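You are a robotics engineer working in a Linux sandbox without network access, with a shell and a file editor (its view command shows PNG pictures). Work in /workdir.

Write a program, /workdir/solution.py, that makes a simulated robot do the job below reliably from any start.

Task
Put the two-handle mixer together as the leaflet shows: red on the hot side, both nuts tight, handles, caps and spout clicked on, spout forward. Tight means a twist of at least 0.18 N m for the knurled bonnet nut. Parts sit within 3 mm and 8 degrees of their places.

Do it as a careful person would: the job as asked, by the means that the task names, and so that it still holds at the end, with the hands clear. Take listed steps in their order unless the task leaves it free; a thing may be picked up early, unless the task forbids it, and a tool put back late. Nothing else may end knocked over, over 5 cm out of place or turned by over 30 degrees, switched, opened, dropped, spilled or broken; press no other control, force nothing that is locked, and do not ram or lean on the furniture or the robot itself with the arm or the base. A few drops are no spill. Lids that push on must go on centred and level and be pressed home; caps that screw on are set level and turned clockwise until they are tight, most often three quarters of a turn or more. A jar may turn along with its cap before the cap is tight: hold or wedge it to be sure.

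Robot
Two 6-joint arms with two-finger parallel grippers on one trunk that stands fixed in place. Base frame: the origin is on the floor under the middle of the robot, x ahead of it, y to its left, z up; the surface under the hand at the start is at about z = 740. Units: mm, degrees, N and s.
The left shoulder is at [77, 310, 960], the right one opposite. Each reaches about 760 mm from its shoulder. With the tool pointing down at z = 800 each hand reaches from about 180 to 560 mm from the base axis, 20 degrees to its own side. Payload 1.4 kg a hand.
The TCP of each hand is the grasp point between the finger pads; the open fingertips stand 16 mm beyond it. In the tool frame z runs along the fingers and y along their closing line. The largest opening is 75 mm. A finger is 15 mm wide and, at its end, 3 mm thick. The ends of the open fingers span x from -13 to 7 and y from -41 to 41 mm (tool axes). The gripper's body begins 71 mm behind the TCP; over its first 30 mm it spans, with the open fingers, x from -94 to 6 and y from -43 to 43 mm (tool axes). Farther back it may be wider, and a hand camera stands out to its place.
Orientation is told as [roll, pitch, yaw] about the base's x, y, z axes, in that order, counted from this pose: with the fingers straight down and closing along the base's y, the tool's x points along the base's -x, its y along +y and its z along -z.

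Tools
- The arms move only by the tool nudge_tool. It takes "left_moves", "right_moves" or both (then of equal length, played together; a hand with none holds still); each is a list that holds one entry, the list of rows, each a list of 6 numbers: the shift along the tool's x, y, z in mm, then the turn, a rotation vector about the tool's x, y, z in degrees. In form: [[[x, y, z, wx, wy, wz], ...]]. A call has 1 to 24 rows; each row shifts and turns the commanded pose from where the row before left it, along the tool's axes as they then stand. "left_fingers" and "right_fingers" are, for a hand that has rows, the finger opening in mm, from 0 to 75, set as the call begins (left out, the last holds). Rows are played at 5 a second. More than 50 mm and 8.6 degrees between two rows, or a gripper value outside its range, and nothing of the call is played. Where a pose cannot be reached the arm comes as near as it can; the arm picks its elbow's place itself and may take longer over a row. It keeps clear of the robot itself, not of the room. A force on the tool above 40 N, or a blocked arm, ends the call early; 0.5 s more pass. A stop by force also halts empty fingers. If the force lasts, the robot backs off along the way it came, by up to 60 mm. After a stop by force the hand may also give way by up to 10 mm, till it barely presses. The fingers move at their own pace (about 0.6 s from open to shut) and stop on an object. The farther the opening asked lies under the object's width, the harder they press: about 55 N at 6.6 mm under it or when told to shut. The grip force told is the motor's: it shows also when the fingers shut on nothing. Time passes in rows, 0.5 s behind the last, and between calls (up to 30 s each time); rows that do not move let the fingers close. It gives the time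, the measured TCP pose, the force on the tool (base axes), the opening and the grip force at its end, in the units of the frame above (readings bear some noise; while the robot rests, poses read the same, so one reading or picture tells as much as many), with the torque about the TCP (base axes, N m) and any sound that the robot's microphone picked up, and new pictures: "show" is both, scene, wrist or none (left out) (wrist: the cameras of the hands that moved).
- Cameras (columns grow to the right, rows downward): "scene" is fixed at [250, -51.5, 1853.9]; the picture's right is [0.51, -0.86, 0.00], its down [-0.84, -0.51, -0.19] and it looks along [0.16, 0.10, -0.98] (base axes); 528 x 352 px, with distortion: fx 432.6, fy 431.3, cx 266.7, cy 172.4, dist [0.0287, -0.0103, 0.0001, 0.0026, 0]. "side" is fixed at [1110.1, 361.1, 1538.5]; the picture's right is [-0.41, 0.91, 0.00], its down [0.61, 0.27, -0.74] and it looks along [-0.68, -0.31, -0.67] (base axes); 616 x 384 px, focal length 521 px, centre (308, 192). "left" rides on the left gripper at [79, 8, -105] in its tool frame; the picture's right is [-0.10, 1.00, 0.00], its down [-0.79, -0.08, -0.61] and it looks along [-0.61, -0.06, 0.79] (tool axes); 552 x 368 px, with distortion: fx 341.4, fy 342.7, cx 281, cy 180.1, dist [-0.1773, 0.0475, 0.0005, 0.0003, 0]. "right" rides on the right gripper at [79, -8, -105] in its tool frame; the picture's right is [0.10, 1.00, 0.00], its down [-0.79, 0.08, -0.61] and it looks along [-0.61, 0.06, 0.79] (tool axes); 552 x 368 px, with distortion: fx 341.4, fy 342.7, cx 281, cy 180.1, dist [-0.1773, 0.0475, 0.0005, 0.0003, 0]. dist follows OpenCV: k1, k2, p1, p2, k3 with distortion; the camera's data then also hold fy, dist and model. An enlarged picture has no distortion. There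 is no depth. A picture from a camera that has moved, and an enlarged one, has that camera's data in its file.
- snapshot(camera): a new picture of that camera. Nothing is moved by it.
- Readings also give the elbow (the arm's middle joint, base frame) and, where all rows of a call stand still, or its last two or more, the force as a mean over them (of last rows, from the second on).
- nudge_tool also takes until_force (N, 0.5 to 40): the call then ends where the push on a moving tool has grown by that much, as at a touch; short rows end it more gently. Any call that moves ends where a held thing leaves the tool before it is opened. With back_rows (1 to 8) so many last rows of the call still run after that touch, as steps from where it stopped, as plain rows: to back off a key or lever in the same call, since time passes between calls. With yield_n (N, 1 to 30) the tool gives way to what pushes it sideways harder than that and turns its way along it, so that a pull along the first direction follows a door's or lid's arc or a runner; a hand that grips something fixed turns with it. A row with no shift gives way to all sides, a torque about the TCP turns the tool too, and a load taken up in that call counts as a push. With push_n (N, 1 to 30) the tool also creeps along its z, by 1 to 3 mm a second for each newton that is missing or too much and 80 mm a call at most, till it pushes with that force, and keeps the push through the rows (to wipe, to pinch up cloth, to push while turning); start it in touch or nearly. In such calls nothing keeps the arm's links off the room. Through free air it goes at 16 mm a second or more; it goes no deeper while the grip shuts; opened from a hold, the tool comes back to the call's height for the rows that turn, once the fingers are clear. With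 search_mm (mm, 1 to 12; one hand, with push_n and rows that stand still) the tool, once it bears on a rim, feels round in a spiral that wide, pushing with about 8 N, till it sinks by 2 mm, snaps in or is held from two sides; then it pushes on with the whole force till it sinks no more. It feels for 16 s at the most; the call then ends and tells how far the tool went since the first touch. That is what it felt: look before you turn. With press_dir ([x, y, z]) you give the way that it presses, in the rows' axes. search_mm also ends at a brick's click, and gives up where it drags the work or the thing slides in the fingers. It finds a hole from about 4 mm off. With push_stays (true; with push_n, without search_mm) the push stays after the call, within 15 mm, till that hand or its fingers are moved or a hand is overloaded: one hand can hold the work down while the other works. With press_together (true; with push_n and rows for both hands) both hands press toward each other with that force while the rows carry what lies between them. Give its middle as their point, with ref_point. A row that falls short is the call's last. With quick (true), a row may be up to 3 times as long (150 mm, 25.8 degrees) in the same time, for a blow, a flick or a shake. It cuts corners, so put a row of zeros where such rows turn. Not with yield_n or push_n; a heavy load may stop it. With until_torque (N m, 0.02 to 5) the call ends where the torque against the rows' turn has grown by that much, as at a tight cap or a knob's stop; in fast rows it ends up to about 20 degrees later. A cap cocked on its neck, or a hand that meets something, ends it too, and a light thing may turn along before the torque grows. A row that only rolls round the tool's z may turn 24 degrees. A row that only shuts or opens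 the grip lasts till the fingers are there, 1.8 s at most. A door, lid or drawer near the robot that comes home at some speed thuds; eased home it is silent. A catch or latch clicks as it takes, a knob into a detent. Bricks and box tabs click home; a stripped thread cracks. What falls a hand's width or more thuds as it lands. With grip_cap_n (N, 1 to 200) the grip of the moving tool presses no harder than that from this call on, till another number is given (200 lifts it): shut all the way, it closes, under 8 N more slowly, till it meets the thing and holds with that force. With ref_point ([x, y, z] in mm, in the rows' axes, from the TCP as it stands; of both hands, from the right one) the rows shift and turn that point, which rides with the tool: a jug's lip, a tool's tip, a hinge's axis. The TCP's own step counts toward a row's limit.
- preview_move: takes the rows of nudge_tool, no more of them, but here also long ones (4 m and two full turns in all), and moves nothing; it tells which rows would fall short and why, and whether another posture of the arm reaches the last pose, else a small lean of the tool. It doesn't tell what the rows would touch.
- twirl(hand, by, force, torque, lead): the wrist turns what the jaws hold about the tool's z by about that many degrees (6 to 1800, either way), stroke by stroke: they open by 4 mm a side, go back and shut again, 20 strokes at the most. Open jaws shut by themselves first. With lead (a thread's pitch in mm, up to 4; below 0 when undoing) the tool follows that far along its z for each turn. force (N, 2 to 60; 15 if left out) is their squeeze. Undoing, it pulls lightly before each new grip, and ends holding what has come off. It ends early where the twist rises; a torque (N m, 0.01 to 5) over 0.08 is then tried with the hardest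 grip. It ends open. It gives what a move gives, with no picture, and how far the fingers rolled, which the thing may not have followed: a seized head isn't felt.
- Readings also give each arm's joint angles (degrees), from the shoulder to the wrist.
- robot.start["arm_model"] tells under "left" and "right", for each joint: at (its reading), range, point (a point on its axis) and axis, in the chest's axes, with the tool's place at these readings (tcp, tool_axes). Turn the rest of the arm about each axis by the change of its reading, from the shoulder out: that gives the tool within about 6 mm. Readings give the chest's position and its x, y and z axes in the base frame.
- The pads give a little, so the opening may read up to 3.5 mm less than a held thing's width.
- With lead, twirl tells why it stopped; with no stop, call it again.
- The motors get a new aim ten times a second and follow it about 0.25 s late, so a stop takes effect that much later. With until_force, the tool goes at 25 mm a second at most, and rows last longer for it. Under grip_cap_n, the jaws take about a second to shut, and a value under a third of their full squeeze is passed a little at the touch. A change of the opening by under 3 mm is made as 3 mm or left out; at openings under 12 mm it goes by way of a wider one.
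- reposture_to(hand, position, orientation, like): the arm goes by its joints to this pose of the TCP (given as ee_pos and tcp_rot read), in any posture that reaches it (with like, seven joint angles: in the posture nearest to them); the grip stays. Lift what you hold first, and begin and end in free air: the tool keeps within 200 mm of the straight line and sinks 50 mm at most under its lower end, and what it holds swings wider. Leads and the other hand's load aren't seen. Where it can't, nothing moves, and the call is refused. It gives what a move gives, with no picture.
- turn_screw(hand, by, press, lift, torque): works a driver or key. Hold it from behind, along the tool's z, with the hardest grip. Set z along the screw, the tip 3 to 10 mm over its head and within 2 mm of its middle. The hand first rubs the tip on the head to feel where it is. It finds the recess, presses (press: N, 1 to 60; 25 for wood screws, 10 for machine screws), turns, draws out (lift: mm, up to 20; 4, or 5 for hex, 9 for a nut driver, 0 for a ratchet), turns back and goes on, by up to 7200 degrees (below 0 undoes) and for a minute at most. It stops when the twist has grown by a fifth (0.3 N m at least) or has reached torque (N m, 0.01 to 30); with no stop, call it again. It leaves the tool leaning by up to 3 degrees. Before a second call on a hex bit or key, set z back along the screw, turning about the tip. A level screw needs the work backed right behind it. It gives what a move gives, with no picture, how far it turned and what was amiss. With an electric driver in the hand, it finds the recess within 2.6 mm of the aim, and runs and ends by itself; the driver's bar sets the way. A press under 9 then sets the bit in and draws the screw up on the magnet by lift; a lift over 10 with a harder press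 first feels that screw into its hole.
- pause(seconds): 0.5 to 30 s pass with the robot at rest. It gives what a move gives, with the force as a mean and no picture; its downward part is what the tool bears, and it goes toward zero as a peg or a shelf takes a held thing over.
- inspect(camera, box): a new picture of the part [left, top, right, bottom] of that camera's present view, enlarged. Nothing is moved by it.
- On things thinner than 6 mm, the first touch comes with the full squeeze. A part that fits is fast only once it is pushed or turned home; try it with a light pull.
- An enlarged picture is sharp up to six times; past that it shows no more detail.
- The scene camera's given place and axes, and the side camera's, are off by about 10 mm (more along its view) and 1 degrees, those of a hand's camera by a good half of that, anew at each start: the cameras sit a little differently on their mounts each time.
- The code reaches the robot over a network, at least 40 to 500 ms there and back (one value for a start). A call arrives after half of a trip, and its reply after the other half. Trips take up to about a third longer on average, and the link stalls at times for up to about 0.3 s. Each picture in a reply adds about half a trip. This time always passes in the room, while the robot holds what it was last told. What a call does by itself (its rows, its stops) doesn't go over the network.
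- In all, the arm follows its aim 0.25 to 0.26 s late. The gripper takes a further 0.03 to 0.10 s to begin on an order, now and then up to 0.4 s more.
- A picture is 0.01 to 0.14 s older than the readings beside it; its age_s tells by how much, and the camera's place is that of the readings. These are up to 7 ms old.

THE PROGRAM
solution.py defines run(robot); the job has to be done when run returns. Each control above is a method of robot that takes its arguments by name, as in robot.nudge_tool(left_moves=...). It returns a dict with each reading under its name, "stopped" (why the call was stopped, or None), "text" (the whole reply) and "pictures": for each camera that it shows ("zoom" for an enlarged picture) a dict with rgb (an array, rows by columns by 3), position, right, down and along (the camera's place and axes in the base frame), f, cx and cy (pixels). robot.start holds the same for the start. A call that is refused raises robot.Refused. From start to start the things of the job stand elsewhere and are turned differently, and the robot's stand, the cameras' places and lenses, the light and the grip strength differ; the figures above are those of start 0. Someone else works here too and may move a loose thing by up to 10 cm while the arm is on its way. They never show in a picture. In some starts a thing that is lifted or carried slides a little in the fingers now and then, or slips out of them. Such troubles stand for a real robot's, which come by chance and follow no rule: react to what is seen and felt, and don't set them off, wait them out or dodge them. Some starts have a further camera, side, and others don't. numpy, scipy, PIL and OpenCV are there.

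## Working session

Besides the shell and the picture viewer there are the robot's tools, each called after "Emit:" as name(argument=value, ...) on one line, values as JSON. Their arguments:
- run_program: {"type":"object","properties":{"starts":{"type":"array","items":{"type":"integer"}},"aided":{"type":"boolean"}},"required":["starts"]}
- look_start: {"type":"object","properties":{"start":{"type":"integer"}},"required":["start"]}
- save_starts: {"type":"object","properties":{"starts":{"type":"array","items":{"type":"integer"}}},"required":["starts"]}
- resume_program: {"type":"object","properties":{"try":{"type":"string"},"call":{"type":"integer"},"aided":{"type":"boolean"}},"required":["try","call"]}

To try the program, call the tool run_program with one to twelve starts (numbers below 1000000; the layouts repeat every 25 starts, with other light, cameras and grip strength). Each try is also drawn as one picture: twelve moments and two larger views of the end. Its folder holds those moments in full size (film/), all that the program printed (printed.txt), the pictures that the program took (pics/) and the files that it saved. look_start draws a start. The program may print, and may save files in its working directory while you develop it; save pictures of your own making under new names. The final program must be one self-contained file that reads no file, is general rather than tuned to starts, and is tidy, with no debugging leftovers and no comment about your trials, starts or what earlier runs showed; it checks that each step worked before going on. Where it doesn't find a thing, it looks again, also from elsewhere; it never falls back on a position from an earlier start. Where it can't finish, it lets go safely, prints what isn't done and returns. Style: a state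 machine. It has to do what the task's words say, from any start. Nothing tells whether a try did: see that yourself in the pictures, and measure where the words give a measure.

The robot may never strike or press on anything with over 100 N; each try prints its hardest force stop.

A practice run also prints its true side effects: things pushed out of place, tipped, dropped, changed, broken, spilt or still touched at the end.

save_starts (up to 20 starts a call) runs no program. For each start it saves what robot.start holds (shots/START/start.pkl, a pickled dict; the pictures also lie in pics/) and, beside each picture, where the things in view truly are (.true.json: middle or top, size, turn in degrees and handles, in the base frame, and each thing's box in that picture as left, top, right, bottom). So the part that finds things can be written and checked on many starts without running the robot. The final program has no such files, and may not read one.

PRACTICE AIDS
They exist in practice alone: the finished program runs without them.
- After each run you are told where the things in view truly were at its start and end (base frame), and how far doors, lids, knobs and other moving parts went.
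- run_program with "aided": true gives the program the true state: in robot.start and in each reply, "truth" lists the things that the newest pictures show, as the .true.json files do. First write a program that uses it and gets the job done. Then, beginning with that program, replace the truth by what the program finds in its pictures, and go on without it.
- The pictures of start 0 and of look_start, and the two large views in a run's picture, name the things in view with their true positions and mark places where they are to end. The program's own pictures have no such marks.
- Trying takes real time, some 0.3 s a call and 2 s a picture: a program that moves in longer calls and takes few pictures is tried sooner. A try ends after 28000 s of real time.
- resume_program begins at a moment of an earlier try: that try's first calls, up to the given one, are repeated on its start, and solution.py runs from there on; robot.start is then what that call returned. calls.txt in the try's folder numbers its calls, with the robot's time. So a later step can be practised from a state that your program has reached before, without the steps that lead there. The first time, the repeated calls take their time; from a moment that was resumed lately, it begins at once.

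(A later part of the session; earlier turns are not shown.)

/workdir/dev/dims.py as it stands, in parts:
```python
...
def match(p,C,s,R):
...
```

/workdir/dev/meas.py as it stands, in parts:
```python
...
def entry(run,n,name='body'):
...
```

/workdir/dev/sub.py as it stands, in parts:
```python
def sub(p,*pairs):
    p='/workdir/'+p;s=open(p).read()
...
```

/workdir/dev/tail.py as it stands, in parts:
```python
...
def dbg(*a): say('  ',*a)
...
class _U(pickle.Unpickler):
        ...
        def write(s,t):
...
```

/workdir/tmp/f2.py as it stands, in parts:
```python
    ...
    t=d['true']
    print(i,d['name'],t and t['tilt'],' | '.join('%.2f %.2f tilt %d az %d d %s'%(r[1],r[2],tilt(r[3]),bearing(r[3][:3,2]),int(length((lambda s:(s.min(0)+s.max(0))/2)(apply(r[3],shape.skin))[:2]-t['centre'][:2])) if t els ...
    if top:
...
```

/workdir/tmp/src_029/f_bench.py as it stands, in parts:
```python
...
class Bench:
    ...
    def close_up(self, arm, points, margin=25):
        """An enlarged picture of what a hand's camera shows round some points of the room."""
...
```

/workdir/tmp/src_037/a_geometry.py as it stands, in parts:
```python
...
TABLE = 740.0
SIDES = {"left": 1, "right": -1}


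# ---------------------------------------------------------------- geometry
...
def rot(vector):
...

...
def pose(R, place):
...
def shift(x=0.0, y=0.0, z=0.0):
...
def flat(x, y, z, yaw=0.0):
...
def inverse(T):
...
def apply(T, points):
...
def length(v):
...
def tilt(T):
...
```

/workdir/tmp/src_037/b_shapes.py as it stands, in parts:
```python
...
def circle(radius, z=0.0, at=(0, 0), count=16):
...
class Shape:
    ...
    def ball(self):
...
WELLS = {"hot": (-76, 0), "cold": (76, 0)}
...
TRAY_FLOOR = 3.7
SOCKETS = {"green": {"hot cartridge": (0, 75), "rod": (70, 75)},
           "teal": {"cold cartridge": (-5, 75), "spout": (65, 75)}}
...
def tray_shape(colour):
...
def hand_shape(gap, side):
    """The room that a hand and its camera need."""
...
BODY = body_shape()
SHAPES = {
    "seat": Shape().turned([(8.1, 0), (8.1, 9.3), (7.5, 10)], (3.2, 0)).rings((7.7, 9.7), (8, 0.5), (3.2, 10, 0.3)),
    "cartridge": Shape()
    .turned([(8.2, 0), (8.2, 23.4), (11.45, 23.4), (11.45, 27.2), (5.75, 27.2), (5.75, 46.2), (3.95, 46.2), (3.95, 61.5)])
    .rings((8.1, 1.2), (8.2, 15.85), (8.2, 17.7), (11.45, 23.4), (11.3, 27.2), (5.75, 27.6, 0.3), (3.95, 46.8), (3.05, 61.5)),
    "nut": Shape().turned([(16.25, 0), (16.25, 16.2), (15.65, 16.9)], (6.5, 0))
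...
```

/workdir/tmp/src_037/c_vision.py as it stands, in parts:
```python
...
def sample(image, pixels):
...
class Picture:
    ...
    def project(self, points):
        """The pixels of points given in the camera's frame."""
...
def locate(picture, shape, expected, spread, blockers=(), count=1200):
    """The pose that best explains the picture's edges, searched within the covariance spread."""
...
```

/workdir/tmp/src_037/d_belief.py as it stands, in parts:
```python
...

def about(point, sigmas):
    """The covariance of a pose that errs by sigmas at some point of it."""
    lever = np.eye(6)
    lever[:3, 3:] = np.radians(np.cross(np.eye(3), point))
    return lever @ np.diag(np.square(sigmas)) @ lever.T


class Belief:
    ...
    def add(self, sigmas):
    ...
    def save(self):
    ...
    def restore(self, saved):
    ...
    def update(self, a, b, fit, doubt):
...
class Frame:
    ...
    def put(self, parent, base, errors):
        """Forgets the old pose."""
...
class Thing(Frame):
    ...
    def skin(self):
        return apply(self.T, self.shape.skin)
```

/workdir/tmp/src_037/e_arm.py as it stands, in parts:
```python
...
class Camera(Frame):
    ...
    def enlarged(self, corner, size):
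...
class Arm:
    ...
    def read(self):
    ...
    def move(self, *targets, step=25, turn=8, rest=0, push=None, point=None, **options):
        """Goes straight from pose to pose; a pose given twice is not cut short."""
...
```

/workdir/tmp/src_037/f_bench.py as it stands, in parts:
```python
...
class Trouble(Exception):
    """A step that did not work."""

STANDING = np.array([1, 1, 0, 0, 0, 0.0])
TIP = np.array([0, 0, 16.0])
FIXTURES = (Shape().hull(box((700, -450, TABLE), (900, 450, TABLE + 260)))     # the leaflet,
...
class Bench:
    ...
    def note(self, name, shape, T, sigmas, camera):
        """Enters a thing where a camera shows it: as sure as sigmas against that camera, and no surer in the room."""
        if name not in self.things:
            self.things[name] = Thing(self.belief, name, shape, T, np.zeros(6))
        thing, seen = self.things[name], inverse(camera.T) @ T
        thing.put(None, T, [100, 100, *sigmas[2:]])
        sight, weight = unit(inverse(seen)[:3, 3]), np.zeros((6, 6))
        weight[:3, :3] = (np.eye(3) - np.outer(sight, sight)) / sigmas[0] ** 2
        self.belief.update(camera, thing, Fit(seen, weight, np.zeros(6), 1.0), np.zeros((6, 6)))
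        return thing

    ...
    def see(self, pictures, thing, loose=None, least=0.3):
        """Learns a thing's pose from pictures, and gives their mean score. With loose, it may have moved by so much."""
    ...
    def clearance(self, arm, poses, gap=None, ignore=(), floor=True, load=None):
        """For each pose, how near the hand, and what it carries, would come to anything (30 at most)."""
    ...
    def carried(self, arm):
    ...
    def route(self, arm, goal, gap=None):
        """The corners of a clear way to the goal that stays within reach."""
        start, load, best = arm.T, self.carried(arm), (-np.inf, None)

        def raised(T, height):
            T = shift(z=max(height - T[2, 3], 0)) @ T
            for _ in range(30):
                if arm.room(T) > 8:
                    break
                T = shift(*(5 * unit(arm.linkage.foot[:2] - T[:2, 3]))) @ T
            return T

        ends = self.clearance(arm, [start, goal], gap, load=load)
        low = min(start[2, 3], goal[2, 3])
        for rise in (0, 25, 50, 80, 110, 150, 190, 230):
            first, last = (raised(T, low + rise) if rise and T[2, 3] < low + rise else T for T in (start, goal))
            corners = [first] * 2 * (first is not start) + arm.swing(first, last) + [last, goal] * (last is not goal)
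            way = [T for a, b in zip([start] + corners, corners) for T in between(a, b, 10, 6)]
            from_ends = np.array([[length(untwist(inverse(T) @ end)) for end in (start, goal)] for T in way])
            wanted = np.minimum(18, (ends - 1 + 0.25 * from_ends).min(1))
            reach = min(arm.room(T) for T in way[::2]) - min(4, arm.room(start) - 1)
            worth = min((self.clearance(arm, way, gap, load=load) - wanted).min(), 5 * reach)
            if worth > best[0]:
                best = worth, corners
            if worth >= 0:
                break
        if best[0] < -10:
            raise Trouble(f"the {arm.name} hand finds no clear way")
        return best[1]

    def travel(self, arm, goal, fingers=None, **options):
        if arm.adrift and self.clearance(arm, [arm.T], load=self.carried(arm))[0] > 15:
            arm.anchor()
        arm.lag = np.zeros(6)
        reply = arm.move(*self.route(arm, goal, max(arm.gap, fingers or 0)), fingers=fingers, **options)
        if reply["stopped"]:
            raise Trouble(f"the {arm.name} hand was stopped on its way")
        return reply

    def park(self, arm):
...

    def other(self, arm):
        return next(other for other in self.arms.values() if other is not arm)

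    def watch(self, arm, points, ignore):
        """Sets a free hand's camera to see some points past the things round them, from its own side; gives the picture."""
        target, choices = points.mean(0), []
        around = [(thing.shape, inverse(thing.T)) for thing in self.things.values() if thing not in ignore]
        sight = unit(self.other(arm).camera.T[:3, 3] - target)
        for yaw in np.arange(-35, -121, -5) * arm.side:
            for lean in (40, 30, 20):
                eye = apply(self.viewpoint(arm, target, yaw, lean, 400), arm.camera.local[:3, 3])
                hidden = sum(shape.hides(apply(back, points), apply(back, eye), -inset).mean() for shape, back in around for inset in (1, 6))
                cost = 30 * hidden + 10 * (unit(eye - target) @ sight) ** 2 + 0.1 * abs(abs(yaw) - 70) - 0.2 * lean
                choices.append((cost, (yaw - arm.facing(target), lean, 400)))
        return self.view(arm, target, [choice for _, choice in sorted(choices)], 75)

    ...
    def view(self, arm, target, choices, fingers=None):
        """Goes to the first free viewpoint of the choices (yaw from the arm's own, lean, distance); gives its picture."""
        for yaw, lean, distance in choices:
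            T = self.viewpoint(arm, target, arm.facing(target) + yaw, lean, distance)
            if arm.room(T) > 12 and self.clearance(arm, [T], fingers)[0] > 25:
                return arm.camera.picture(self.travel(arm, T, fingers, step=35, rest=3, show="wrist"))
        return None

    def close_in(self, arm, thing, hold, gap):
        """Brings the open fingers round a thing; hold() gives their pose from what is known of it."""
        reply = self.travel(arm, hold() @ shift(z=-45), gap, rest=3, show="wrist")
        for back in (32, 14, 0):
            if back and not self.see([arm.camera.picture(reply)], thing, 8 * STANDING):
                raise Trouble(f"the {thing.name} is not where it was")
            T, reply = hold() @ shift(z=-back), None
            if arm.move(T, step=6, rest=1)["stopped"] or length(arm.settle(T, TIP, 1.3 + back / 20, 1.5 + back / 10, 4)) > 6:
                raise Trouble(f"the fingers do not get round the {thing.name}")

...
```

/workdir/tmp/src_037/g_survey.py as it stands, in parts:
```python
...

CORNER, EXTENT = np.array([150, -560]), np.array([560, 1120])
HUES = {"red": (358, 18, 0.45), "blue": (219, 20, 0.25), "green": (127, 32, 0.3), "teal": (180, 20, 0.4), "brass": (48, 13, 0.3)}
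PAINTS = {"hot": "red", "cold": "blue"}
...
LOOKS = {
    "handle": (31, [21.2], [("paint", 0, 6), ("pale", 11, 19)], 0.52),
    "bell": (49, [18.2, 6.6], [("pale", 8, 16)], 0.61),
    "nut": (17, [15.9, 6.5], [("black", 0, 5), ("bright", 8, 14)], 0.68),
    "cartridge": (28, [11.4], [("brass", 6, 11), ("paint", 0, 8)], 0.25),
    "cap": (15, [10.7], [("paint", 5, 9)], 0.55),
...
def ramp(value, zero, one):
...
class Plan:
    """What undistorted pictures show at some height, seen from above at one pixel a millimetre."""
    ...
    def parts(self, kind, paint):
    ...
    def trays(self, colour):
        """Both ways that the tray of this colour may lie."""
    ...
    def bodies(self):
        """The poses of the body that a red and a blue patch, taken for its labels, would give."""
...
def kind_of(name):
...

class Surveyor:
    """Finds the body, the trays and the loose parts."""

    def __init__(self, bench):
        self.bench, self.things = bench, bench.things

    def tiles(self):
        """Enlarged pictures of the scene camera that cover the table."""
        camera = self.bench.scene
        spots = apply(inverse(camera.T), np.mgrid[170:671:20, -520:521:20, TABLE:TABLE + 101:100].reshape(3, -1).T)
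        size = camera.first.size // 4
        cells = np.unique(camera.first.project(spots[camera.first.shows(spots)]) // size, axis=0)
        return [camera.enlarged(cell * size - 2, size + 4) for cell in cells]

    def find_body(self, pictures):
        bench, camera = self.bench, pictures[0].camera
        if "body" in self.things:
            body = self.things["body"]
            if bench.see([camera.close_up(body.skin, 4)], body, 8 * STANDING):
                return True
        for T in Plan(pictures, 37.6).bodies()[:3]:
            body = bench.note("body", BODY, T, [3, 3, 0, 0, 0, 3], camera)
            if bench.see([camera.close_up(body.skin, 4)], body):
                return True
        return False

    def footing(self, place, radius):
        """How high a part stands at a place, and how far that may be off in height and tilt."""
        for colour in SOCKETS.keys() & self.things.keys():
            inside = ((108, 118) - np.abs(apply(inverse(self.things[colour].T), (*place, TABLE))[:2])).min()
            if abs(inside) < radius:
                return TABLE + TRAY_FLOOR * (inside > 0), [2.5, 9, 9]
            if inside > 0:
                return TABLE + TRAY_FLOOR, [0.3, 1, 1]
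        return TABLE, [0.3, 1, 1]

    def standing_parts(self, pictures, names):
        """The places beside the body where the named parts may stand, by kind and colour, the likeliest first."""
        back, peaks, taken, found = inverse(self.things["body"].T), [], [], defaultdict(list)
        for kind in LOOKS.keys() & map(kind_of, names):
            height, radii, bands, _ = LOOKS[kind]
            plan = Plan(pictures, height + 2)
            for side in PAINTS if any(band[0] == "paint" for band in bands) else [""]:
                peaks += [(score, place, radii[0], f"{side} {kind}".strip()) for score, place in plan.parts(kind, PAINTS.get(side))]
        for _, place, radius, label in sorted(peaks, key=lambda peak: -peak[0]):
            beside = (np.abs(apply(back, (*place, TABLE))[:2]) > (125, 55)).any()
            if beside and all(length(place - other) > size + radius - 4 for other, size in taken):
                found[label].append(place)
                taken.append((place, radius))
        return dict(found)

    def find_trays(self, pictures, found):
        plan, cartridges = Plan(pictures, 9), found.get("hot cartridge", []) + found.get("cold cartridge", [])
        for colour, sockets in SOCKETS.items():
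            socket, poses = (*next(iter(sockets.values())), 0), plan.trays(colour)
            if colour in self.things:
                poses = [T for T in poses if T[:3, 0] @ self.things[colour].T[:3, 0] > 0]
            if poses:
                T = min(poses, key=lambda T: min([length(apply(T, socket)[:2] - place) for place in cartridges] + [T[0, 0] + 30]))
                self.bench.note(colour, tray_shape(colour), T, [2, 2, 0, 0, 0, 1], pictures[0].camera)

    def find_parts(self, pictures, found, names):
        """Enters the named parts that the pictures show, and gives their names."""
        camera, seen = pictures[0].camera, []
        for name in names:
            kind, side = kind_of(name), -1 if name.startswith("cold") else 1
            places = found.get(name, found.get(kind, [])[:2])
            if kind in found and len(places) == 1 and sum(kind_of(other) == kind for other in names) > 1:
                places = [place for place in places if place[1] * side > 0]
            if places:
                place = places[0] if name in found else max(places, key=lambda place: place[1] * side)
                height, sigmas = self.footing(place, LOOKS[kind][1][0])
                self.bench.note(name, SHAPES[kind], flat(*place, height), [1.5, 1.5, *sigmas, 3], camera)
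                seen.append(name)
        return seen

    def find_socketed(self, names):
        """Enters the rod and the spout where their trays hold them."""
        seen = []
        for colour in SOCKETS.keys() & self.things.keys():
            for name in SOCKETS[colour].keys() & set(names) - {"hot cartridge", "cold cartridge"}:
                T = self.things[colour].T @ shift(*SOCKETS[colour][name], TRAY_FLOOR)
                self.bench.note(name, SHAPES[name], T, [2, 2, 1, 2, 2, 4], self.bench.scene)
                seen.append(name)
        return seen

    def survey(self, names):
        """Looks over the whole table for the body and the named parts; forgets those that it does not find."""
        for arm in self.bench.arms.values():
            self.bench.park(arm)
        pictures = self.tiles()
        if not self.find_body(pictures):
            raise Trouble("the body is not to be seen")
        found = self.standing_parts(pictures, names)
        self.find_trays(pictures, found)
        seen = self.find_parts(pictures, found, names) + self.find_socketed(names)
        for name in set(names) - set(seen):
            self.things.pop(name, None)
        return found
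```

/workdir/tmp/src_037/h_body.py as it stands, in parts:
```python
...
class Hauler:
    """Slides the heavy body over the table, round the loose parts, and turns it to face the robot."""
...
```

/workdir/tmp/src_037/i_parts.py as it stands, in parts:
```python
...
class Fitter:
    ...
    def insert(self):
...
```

View /workdir/tmp/a.png

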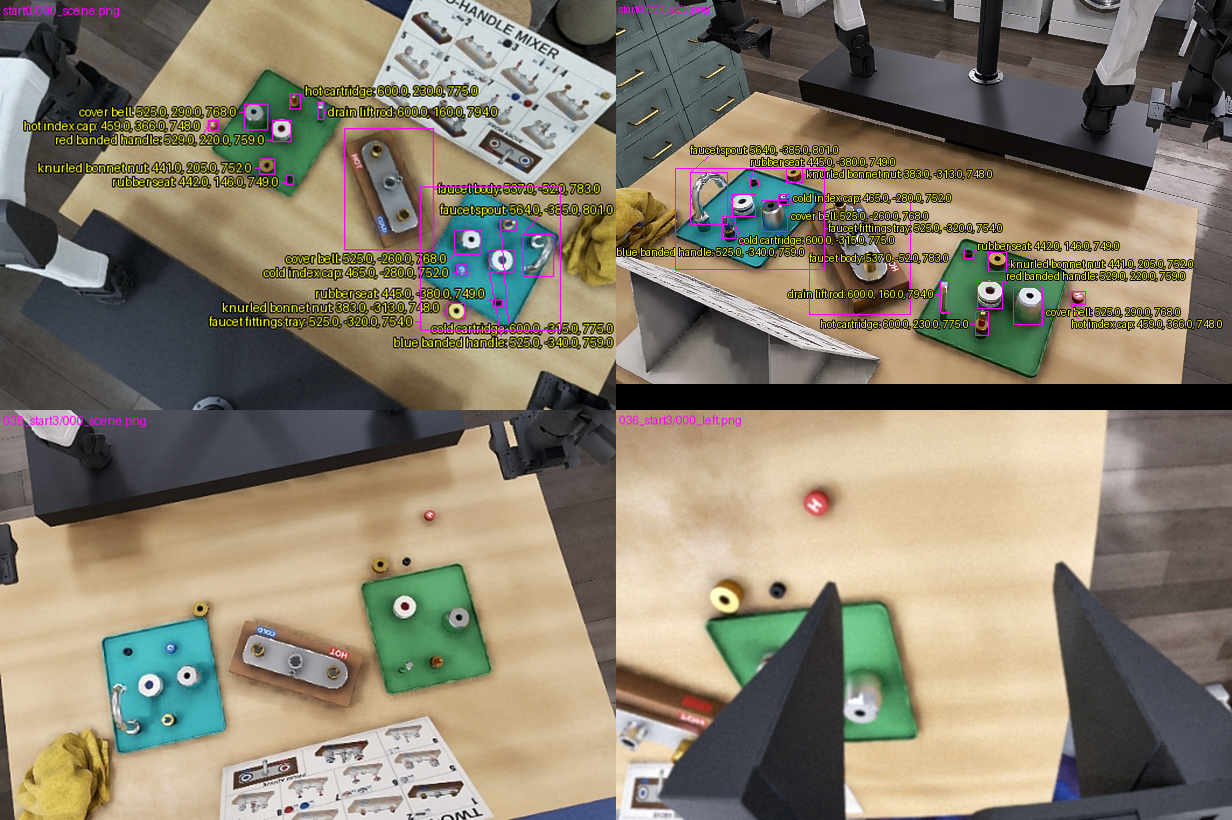

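```bash
cd /workdir && cat > /tmp/e1.py <<'E'
exec(open('dev/sub.py').read())
sub('src/d_belief.py',
'''def about(point, sigmas):
    """The covariance of a pose that errs by sigmas at some point of it."""
    lever = np.eye(6)
    lever[:3, 3:] = np.radians(np.cross(np.eye(3), point))
''','''def about(point, sigmas, axes=np.eye(3)):
    """The covariance of a pose that errs by sigmas at some point of it, along and about some axes."""
    lever = np.kron(np.eye(2), axes)
    lever[:3, 3:] = np.radians(np.cross(np.eye(3), point)) @ axes
''',
'''        return apply(self.T, self.shape.skin)
''','''        return apply(self.T, self.shape.skin)

    def slid(self, size):
        """The errors of a thing that may have slid over the table; one that lies may also have rolled round."""
        T = self.T
        return about(self.shape.ball[0], [size, size, 0, 0, 0, size * (tilt(T) > UPRIGHT)], T[:3, :3].T)
''')
sub('src/a_geometry.py','''SIDES = {"left": 1, "right": -1}
''','''SIDES = {"left": 1, "right": -1}
UPRIGHT = 30.0    # the tilt up to which a part counts as standing
''')
sub('src/f_bench.py','''STANDING = np.array([1, 1, 0, 0, 0, 0.0])
''','',
'''        thing.put(None, T, [100, 100, *sigmas[2:]])
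''','''        thing.put(None, T, about((0, 0, 0), [100, 100, *sigmas[2:]], T[:3, :3].T))
''',
'''        """The corners of a clear way to the goal that stays within reach."""''',
'''        """The corners of a clear way to the goal that stays within reach, or None."""''',
'''        if best[0] < -10:
            raise Trouble(f"the {arm.name} hand finds no clear way")
        return best[1]
''','''        return best[1] if best[0] > -10 else None
''',
'''        reply = arm.move(*self.route(arm, goal, max(arm.gap, fingers or 0)), fingers=fingers, **options)
''','''        corners = self.route(arm, goal, max(arm.gap, fingers or 0))
        if not corners:
            raise Trouble(f"the {arm.name} hand finds no clear way")
        reply = arm.move(*corners, fingers=fingers, **options)
''',
'''    def other(self, arm):''','''    def park_both(self):
        for arm in sorted(self.arms.values(), key=lambda arm: -arm.T[2, 3]):
            self.park(arm)

    def other(self, arm):''',
'''    def watch(self, arm, points, ignore):
        """Sets a free hand's camera to see some points past the things round them, from its own side; gives the picture."""''',
'''    def watch(self, arm, points, ignore, yaws, leans):
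        """Sets a free hand's camera to see some points past the things round them, from its own side; gives the picture."""''',
'''        for yaw in np.arange(-35, -121, -5) * arm.side:
            for lean in (40, 30, 20):
''','''        for yaw in np.array(yaws) * arm.side:
            for lean in leans:
''',
'''+ 0.1 * abs(abs(yaw) - 70) - 0.2 * lean''','''+ 0.1 * abs(yaw + 70 * arm.side) + 0.2 * abs(lean - leans[0])''',
'''self.clearance(arm, [T], fingers)[0] > 25:''','''self.clearance(arm, [T], fingers)[0] > 25 and self.route(arm, T, fingers):''',
'''thing, 8 * STANDING):''','''thing, thing.slid(8)):''')
sub('src/g_survey.py',
'np.array([150, -560]), np.array([560, 1120])','np.array([140, -680]), np.array([560, 1240])')
s=open('src/g_survey.py').read()
s=s[:s.index('class Surveyor:')]+'''class Surveyor:
    """Finds the body, the trays and the parts that stand where they can be taken."""

    def __init__(self, bench):
        self.bench, self.things, self.pictures = bench, bench.things, []
        self.before = {}         # for each part, the last pictures in which it stood undisturbed
        self.doubtful = set()    # the parts that have moved since, and may no longer stand upright

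    def tiles(self):
        """Enlarged pictures that cover the scene camera's view."""
        camera = self.bench.scene
        size = camera.first.size // 4
        return [camera.enlarged(size * cell - 2, size + 4) for cell in np.ndindex(4, 4)]

    def looks(self):
        """Pictures of the table: first the scene camera's, then the free hands', one region after another."""
        bench = self.bench
        yield self.pictures
        for arm in bench.arms.values():
            for x, y in [] if bench.carried(arm) else [(480, 0), (330, 0), (480, 250), (330, 250), (330, 480)]:
                bench.park(bench.other(arm))
                views = [(yaw * arm.side, lean, 380) for lean in range(-10, 40, 10) for yaw in (0, -40, 40)]
                if bench.view(arm, np.array([x, y * arm.side, TABLE]), views, 75):
                    yield [arm.camera.enlarged((0, 0), arm.camera.first.size)]

    def find_body(self):
        bench, body = self.bench, self.things.get("body")
        if body and bench.see([bench.scene.close_up(body.skin, 4)], body, body.slid(8)):
            return True
        for pictures in self.looks():
            camera = pictures[0].camera
            for T in Plan(pictures, 37.6).bodies()[:3]:
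                body = bench.note("body", BODY, T, [3, 3, 0, 0, 0, 3], camera)
                if bench.see([camera.close_up(body.skin, 4)], body):
                    return True
        return False

    def footing(self, place, radius):
        """How high a part stands at a place, and how far that may be off in height and tilt."""
        for height, size in ((49.5, (105, 30)), (35.5, (125, 55))):
            if (np.abs(apply(inverse(self.things["body"].T), (*place, TABLE))[:2]) < size).all():
                return TABLE + height, [4, 9, 9]
        for colour in SOCKETS.keys() & self.things.keys():
            inside = ((108, 118) - np.abs(apply(inverse(self.things[colour].T), (*place, TABLE))[:2])).min()
            if abs(inside) < radius + 3:
                return TABLE + TRAY_FLOOR * (inside > 0), [2.5, 9, 9]
            if inside > 0:
                return TABLE + TRAY_FLOOR, [0.3, 1, 1]
        return TABLE, [0.3, 1, 1]

    def standing_parts(self, names):
        """The places beside the body where the named parts may stand, by kind and colour, the likeliest first."""
        peaks, taken, found = [], [], defaultdict(list)
        for kind in LOOKS.keys() & map(kind_of, names):
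            height, radii, bands, _ = LOOKS[kind]
            plan = Plan(self.pictures, height + 2)
            for side in PAINTS if any(band[0] == "paint" for band in bands) else [""]:
                peaks += [(score, place, radii[0], f"{side} {kind}".strip()) for score, place in plan.parts(kind, PAINTS.get(side))]
        for _, place, radius, label in sorted(peaks, key=lambda peak: -peak[0]):
            beside = place[0] > 165 and self.footing(place, radius)[0] < TABLE + 10
            if beside and all(length(place - other) > size + radius - 4 for other, size in taken):
                found[label].append(place)
                taken.append((place, radius))
        return dict(found)

    def find_trays(self, found):
        plan, cartridges = Plan(self.pictures, 9), found.get("hot cartridge", []) + found.get("cold cartridge", [])
        for colour, sockets in SOCKETS.items():
            socket, poses = (*next(iter(sockets.values())), 0), plan.trays(colour)
            if colour in self.things:
                poses = [T for T in poses if T[:3, 0] @ self.things[colour].T[:3, 0] > 0]
            if poses:
                T = min(poses, key=lambda T: min([length(apply(T, socket)[:2] - place) for place in cartridges] + [T[0, 0] + 30]))
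                self.bench.note(colour, tray_shape(colour), T, [2, 2, 0, 0, 0, 1], self.bench.scene)

    def allot(self, found, names):
        """Gives each part its place: the old one if that is still taken, else one of the likeliest; the hot ones get the left ones."""
        places = {}
        for label, spots in found.items():
            wanting = [name for name in names if label in (name, kind_of(name))]
            for name in self.things.keys() & wanting - self.doubtful:
                places.update({name: spot for spot in spots if length(spot - self.things[name].T[:2, 3]) < 8})
            wanting = [name for name in wanting if name not in places]
            spots = [spot for spot in spots if all(spot is not place for place in places.values())][:len(wanting)]
            if len(spots) == 1 and spots[0][1] < 0:
                wanting.reverse()
            places.update(zip(wanting, sorted(spots, key=lambda spot: -spot[1])))
            self.doubtful |= self.before.keys() & wanting
        return places

    def find_parts(self, found, names):
        """Enters the named parts that stand in the pictures or that a tray should hold, and gives their names."""
        places = self.allot(found, names)
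        for name, place in places.items():
            height, sigmas = self.footing(place, LOOKS[kind_of(name)][1][0])
            self.bench.note(name, SHAPES[kind_of(name)], flat(*place, height), [1.5, 1.5, *sigmas, 3], self.bench.scene)
        for name, colour in (("rod", "green"), ("spout", "teal")):
            if name in names and colour in self.things:
                places[name] = self.things[colour].T @ shift(*SOCKETS[colour][name], TRAY_FLOOR)
                self.bench.note(name, SHAPES[name], places[name], [2, 2, 1, 2, 2, 4], self.bench.scene)
        return set(places)

    def survey(self, names):
        """Looks over the whole table for the body and the named parts; forgets those that it does not find."""
        self.bench.park_both()
        self.pictures = self.tiles()
        if not self.find_body():
            raise Trouble("the body is not to be seen")
        found = self.standing_parts(names)
        self.find_trays(found)
        seen = self.find_parts(found, names)
        dbg('body', Hauler(self.bench).place.round(1), {k: [p.tolist() for p in v] for k, v in found.items()}, 'missing', set(names) - seen, 'doubtful', self.doubtful & set(names))
        self.before.update(dict.fromkeys(seen - self.doubtful, self.pictures))
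        for name in set(names) - seen:
            self.things.pop(name, None)
            self.doubtful.add(name)

    def holds_seat(self, side):
        """Whether a well looks black inside, as it does with a rubber seat in it, and not bright brass."""
        bench, body = self.bench, self.things["body"]
        bench.park_both()
        picture = bench.scene.close_up(body.skin, 4)
        bench.see([picture], body, body.slid(8))
        spots = np.concatenate([circle(radius, 82, WELLS[side]) for radius in (2, 4, 6)])
        mouth = circle(10, 85, WELLS[side])
        inside, rim = (sample(picture.image, picture.project(apply(inverse(bench.scene.T) @ body.T, points))[None]).max(2)
                       for points in (spots, mouth))
        dbg('well', side, np.median(inside), np.median(rim))
        return np.median(inside) < 0.5 * np.median(rim)
'''
open('src/g_survey.py','w').write(s)
E
python3 /tmp/e1.py
cat > src/gs_search.py <<'E'


# ---------------------------------------------------------------- finding a part that has fallen

# The tilts at which each kind of part comes to rest.
RESTS = {"seat": [0, 90], "cartridge": [0, 84], "nut": [0, 90, 180], "bell": [0, 95, 180], "handle": [0, 40, 86, 180],
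         "cap": [0, 55, 90, 180], "spout": [90], "rod": [88]}


class Searcher:
    """Finds a part that may lie any way up, on the table or on the mixer."""

    def __init__(self, surveyor, name, near):
        self.surveyor, self.bench, self.name, self.near = surveyor, surveyor.bench, name, near
        self.kind, self.shape = kind_of(name), SHAPES[kind_of(name)]
        self.level = min(self.shape.ball[0][2], 12) + 3

    def errors(self, T, size):
        return about(self.shape.ball[0], [size, size, 3, 8, 8, 8], T[:3, :3].T) + 0.05 * np.eye(6)

    def evidence(self, pictures):
        """A plan of where something stands out from its ground that is neither a known thing nor was there before."""
        plan, eye = Plan(pictures, self.level).image, pictures[0].camera.T[:3, 3]
        ground = cv2.resize(cv2.medianBlur(plan[::2, ::2].astype(np.uint8), 41), plan.shape[1::-1])
        changed = ramp(length(plan - Plan(self.surveyor.before.get(self.name, pictures), self.level).image), 20, 50)
        weight = (0.3 + 0.7 * changed) * cv2.erode((plan != 128).any(2).astype(np.uint8), np.ones((9, 9)))

        def shadow(points):
            spots = eye + (points - eye) * (TABLE + self.level - eye[2]) / np.minimum(points[:, 2:] - eye[2], -20)
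            outline = cv2.convexHull((spots[:, :2] - CORNER)[:, ::-1].astype(np.int32))
            return cv2.dilate(cv2.fillConvexPoly(np.zeros(EXTENT, np.uint8), outline, 1), np.ones((5, 5))) > 0

        for thing in self.bench.things.values():
            if thing.name not in SOCKETS:
                weight *= np.where(shadow(thing.skin), changed * (thing.name == "body"), 1)
        for arm in self.bench.arms.values():
            for triangles in np.array_split(hand_shape(75, arm.side).faces, 12):
                weight[shadow(apply(arm.T, np.concatenate(triangles)))] = 0
        return ramp(length(plan - ground), 25, 60) * weight

    def resting(self, R, place, eye):
        """The part's pose, turned by R, if its middle shows at a place of the plan."""
        spot, middle = np.r_[place, TABLE + self.level], self.shape.ball[0]
        rise = -((self.shape.skin - middle) @ R.T)[:, 2].min()
        for height in TABLE + np.array([49.5, 35.5, TRAY_FLOOR, 0]):
            there = eye + (spot - eye) * (height + rise - eye[2]) / (spot[2] - eye[2])
            if self.surveyor.footing(there[:2], 0)[0] >= height:
                return pose(R, there - R @ middle)

    def matches(self, pictures):
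        """Where the part's shape, resting in some way, covers the evidence: (score, place, turn), the best first."""
        evidence = cv2.resize(self.evidence(pictures).astype(np.float32), None, fx=0.5, fy=0.5, interpolation=cv2.INTER_AREA)
        far = length(np.moveaxis(np.indices(evidence.shape), 0, -1) * 2 + CORNER - self.near[:2])
        turns = [rot((0, 0, yaw)) @ rot((0, tip, 0)) @ rot((0, 0, spin)) for tip in RESTS[self.kind]
                 for yaw in range(0, 360, 15 if tip % 180 else 360) for spin in ((0, 180) if self.kind == "spout" else (0,))]
        found = []
        for R in turns:
            cover = np.zeros((91, 91), np.float32)
            cover[tuple(((self.shape.skin - self.shape.ball[0]) @ R[:2].T / 2).round().astype(int).T + 45)] = 1
            cover = cv2.morphologyEx(cover, cv2.MORPH_CLOSE, np.ones((3, 3)))
            rim = cv2.dilate(cover, np.ones((7, 7))) - cover
            score = cv2.filter2D(evidence, -1, cover / cover.sum() - 0.5 * rim / rim.sum()) / (1 + (far / 400) ** 2)
            found += [(value, 2 * place - CORNER, R) for value, place in Plan.peaks(score, 0.05)[:4]]
        return sorted(found, key=lambda match: -match[0])

    def guesses(self, pictures):
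        """For each of the likeliest places, the poses that fit the pictures' edges there."""
        camera, groups = pictures[0].camera, []
        back, (middle, radius) = inverse(camera.T), self.shape.ball
        for score, place, R in self.matches(pictures):
            group = next((group for group in groups if length(group[0][1] - place) < radius + 5), None)
            if group:
                group.append((score, place, R))
            else:
                groups.append([(score, place, R)])
        ranked = []
        for group in groups[:5]:
            turns = [(place, R) for _, place, R in group[:20]] + [(group[0][1], rot((0, tip, 0))) for tip in RESTS[self.kind] if tip % 180 == 0]
            fits = []
            for place, R in turns:
                T = self.resting(R, place, camera.T[:3, 3])
                picture = min(pictures, key=lambda picture: length(picture.project(apply(back @ T, middle)) - picture.size / 2))
                fit = locate(picture, self.shape, back @ T, self.errors(T, 5), count=300)
                fits.append((fit.score, camera.T @ fit.T))
            poses = []
            for _, T in sorted(fits, key=lambda fit: -fit[0]):
                if all(length(T[:3, 2] - other[:3, 2]) > 0.4 or length(T[:3, 3] - other[:3, 3]) > 8 for other in poses):
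                    poses.append(T)
            poses = poses[:7] + [T for T in poses[7:] if abs(T[2, 2]) > 0.95]
            ranked.append((max(fit[0] for fit in fits) + 0.4 * group[0][0], poses))
            dbg('guess', group[0][1], '%.2f %.2f' % (group[0][0], max(fit[0] for fit in fits)), [round(tilt(T)) for T in poses])
        return [poses for _, poses in sorted(ranked, key=lambda entry: -entry[0])[:3]]

    def examine(self, poses, least):
        """Looks at a place with all cameras; enters the part in the pose that fits best, if that scores least. Gives its score."""
        bench, belief = self.bench, self.bench.belief
        points = np.concatenate([apply(T, self.shape.skin) for T in poses])
        bench.park_both()
        pictures = [bench.scene.close_up(points)]
        core = apply(poses[0], self.shape.skin[::len(self.shape.skin) // 12])
        watchers = [arm for arm in bench.arms.values() if bench.watch(arm, core, (), range(-120, 61, 15), (10, 20, 0, 30))]
        pictures += [arm.camera.close_up(points, 25) for arm in watchers]
        part = bench.things[self.name] = Thing(belief, self.name, self.shape, poses[0], np.zeros(6))
        before, results = belief.save(), []
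        for T in poses:
            part.put(None, T, self.errors(T, 3))
            results.append((bench.see(pictures, part, least=0.2), T, belief.save()))
            belief.restore(before)
        score, part.base, after = max(results, key=lambda result: result[0])
        dbg('examine', [(round(tilt(T)), round(s, 2)) for s, T, _ in results], part.base[:3, 3].round())
        if score >= least:
            belief.restore(after)
        else:
            del bench.things[self.name]
        return score

    def find(self, on_site):
        """Tries the likely places one by one, the part's own place in the mixer among them."""
        things, tried = self.bench.things, []
        standing = [things.pop(self.name).T] if self.name in things else []
        for name in self.surveyor.doubtful & things.keys():
            if kind_of(name) != self.kind and things[name].parent is None:
                del things[name]
        for pictures in self.surveyor.looks():
            places = self.guesses(pictures)
            if not tried:
                for T in standing:
                    there = next((poses for poses in places if length(poses[0][:2, 3] - T[:2, 3]) < 10), [])
                    places = [[T] + there] + [poses for poses in places if poses is not there]
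                places.insert(0 if length(on_site[0][:2, 3] - self.near[:2]) < 20 else len(places), on_site)
            for poses in places:
                tried.append((self.examine(poses, 0.5), poses))
                if self.name in things:
                    return True
            score, poses = max(tried, key=lambda entry: entry[0])
            if score > 0.36 and self.examine(poses, 0.33) >= 0.33:
                return True
        return False
E
LC_ALL= ls src/*.py; echo src/*.py
```

```text
src/a_geometry.py
src/b_shapes.py
src/c_vision.py
src/d_belief.py
src/e_arm.py
src/f_bench.py
src/g_survey.py
src/gs_search.py
src/h_body.py
src/i_parts.py
src/j_job.py
src/a_geometry.py src/b_shapes.py src/c_vision.py src/d_belief.py src/e_arm.py src/f_bench.py src/g_survey.py src/gs_search.py src/h_body.py src/i_parts.py src/j_job.py
```

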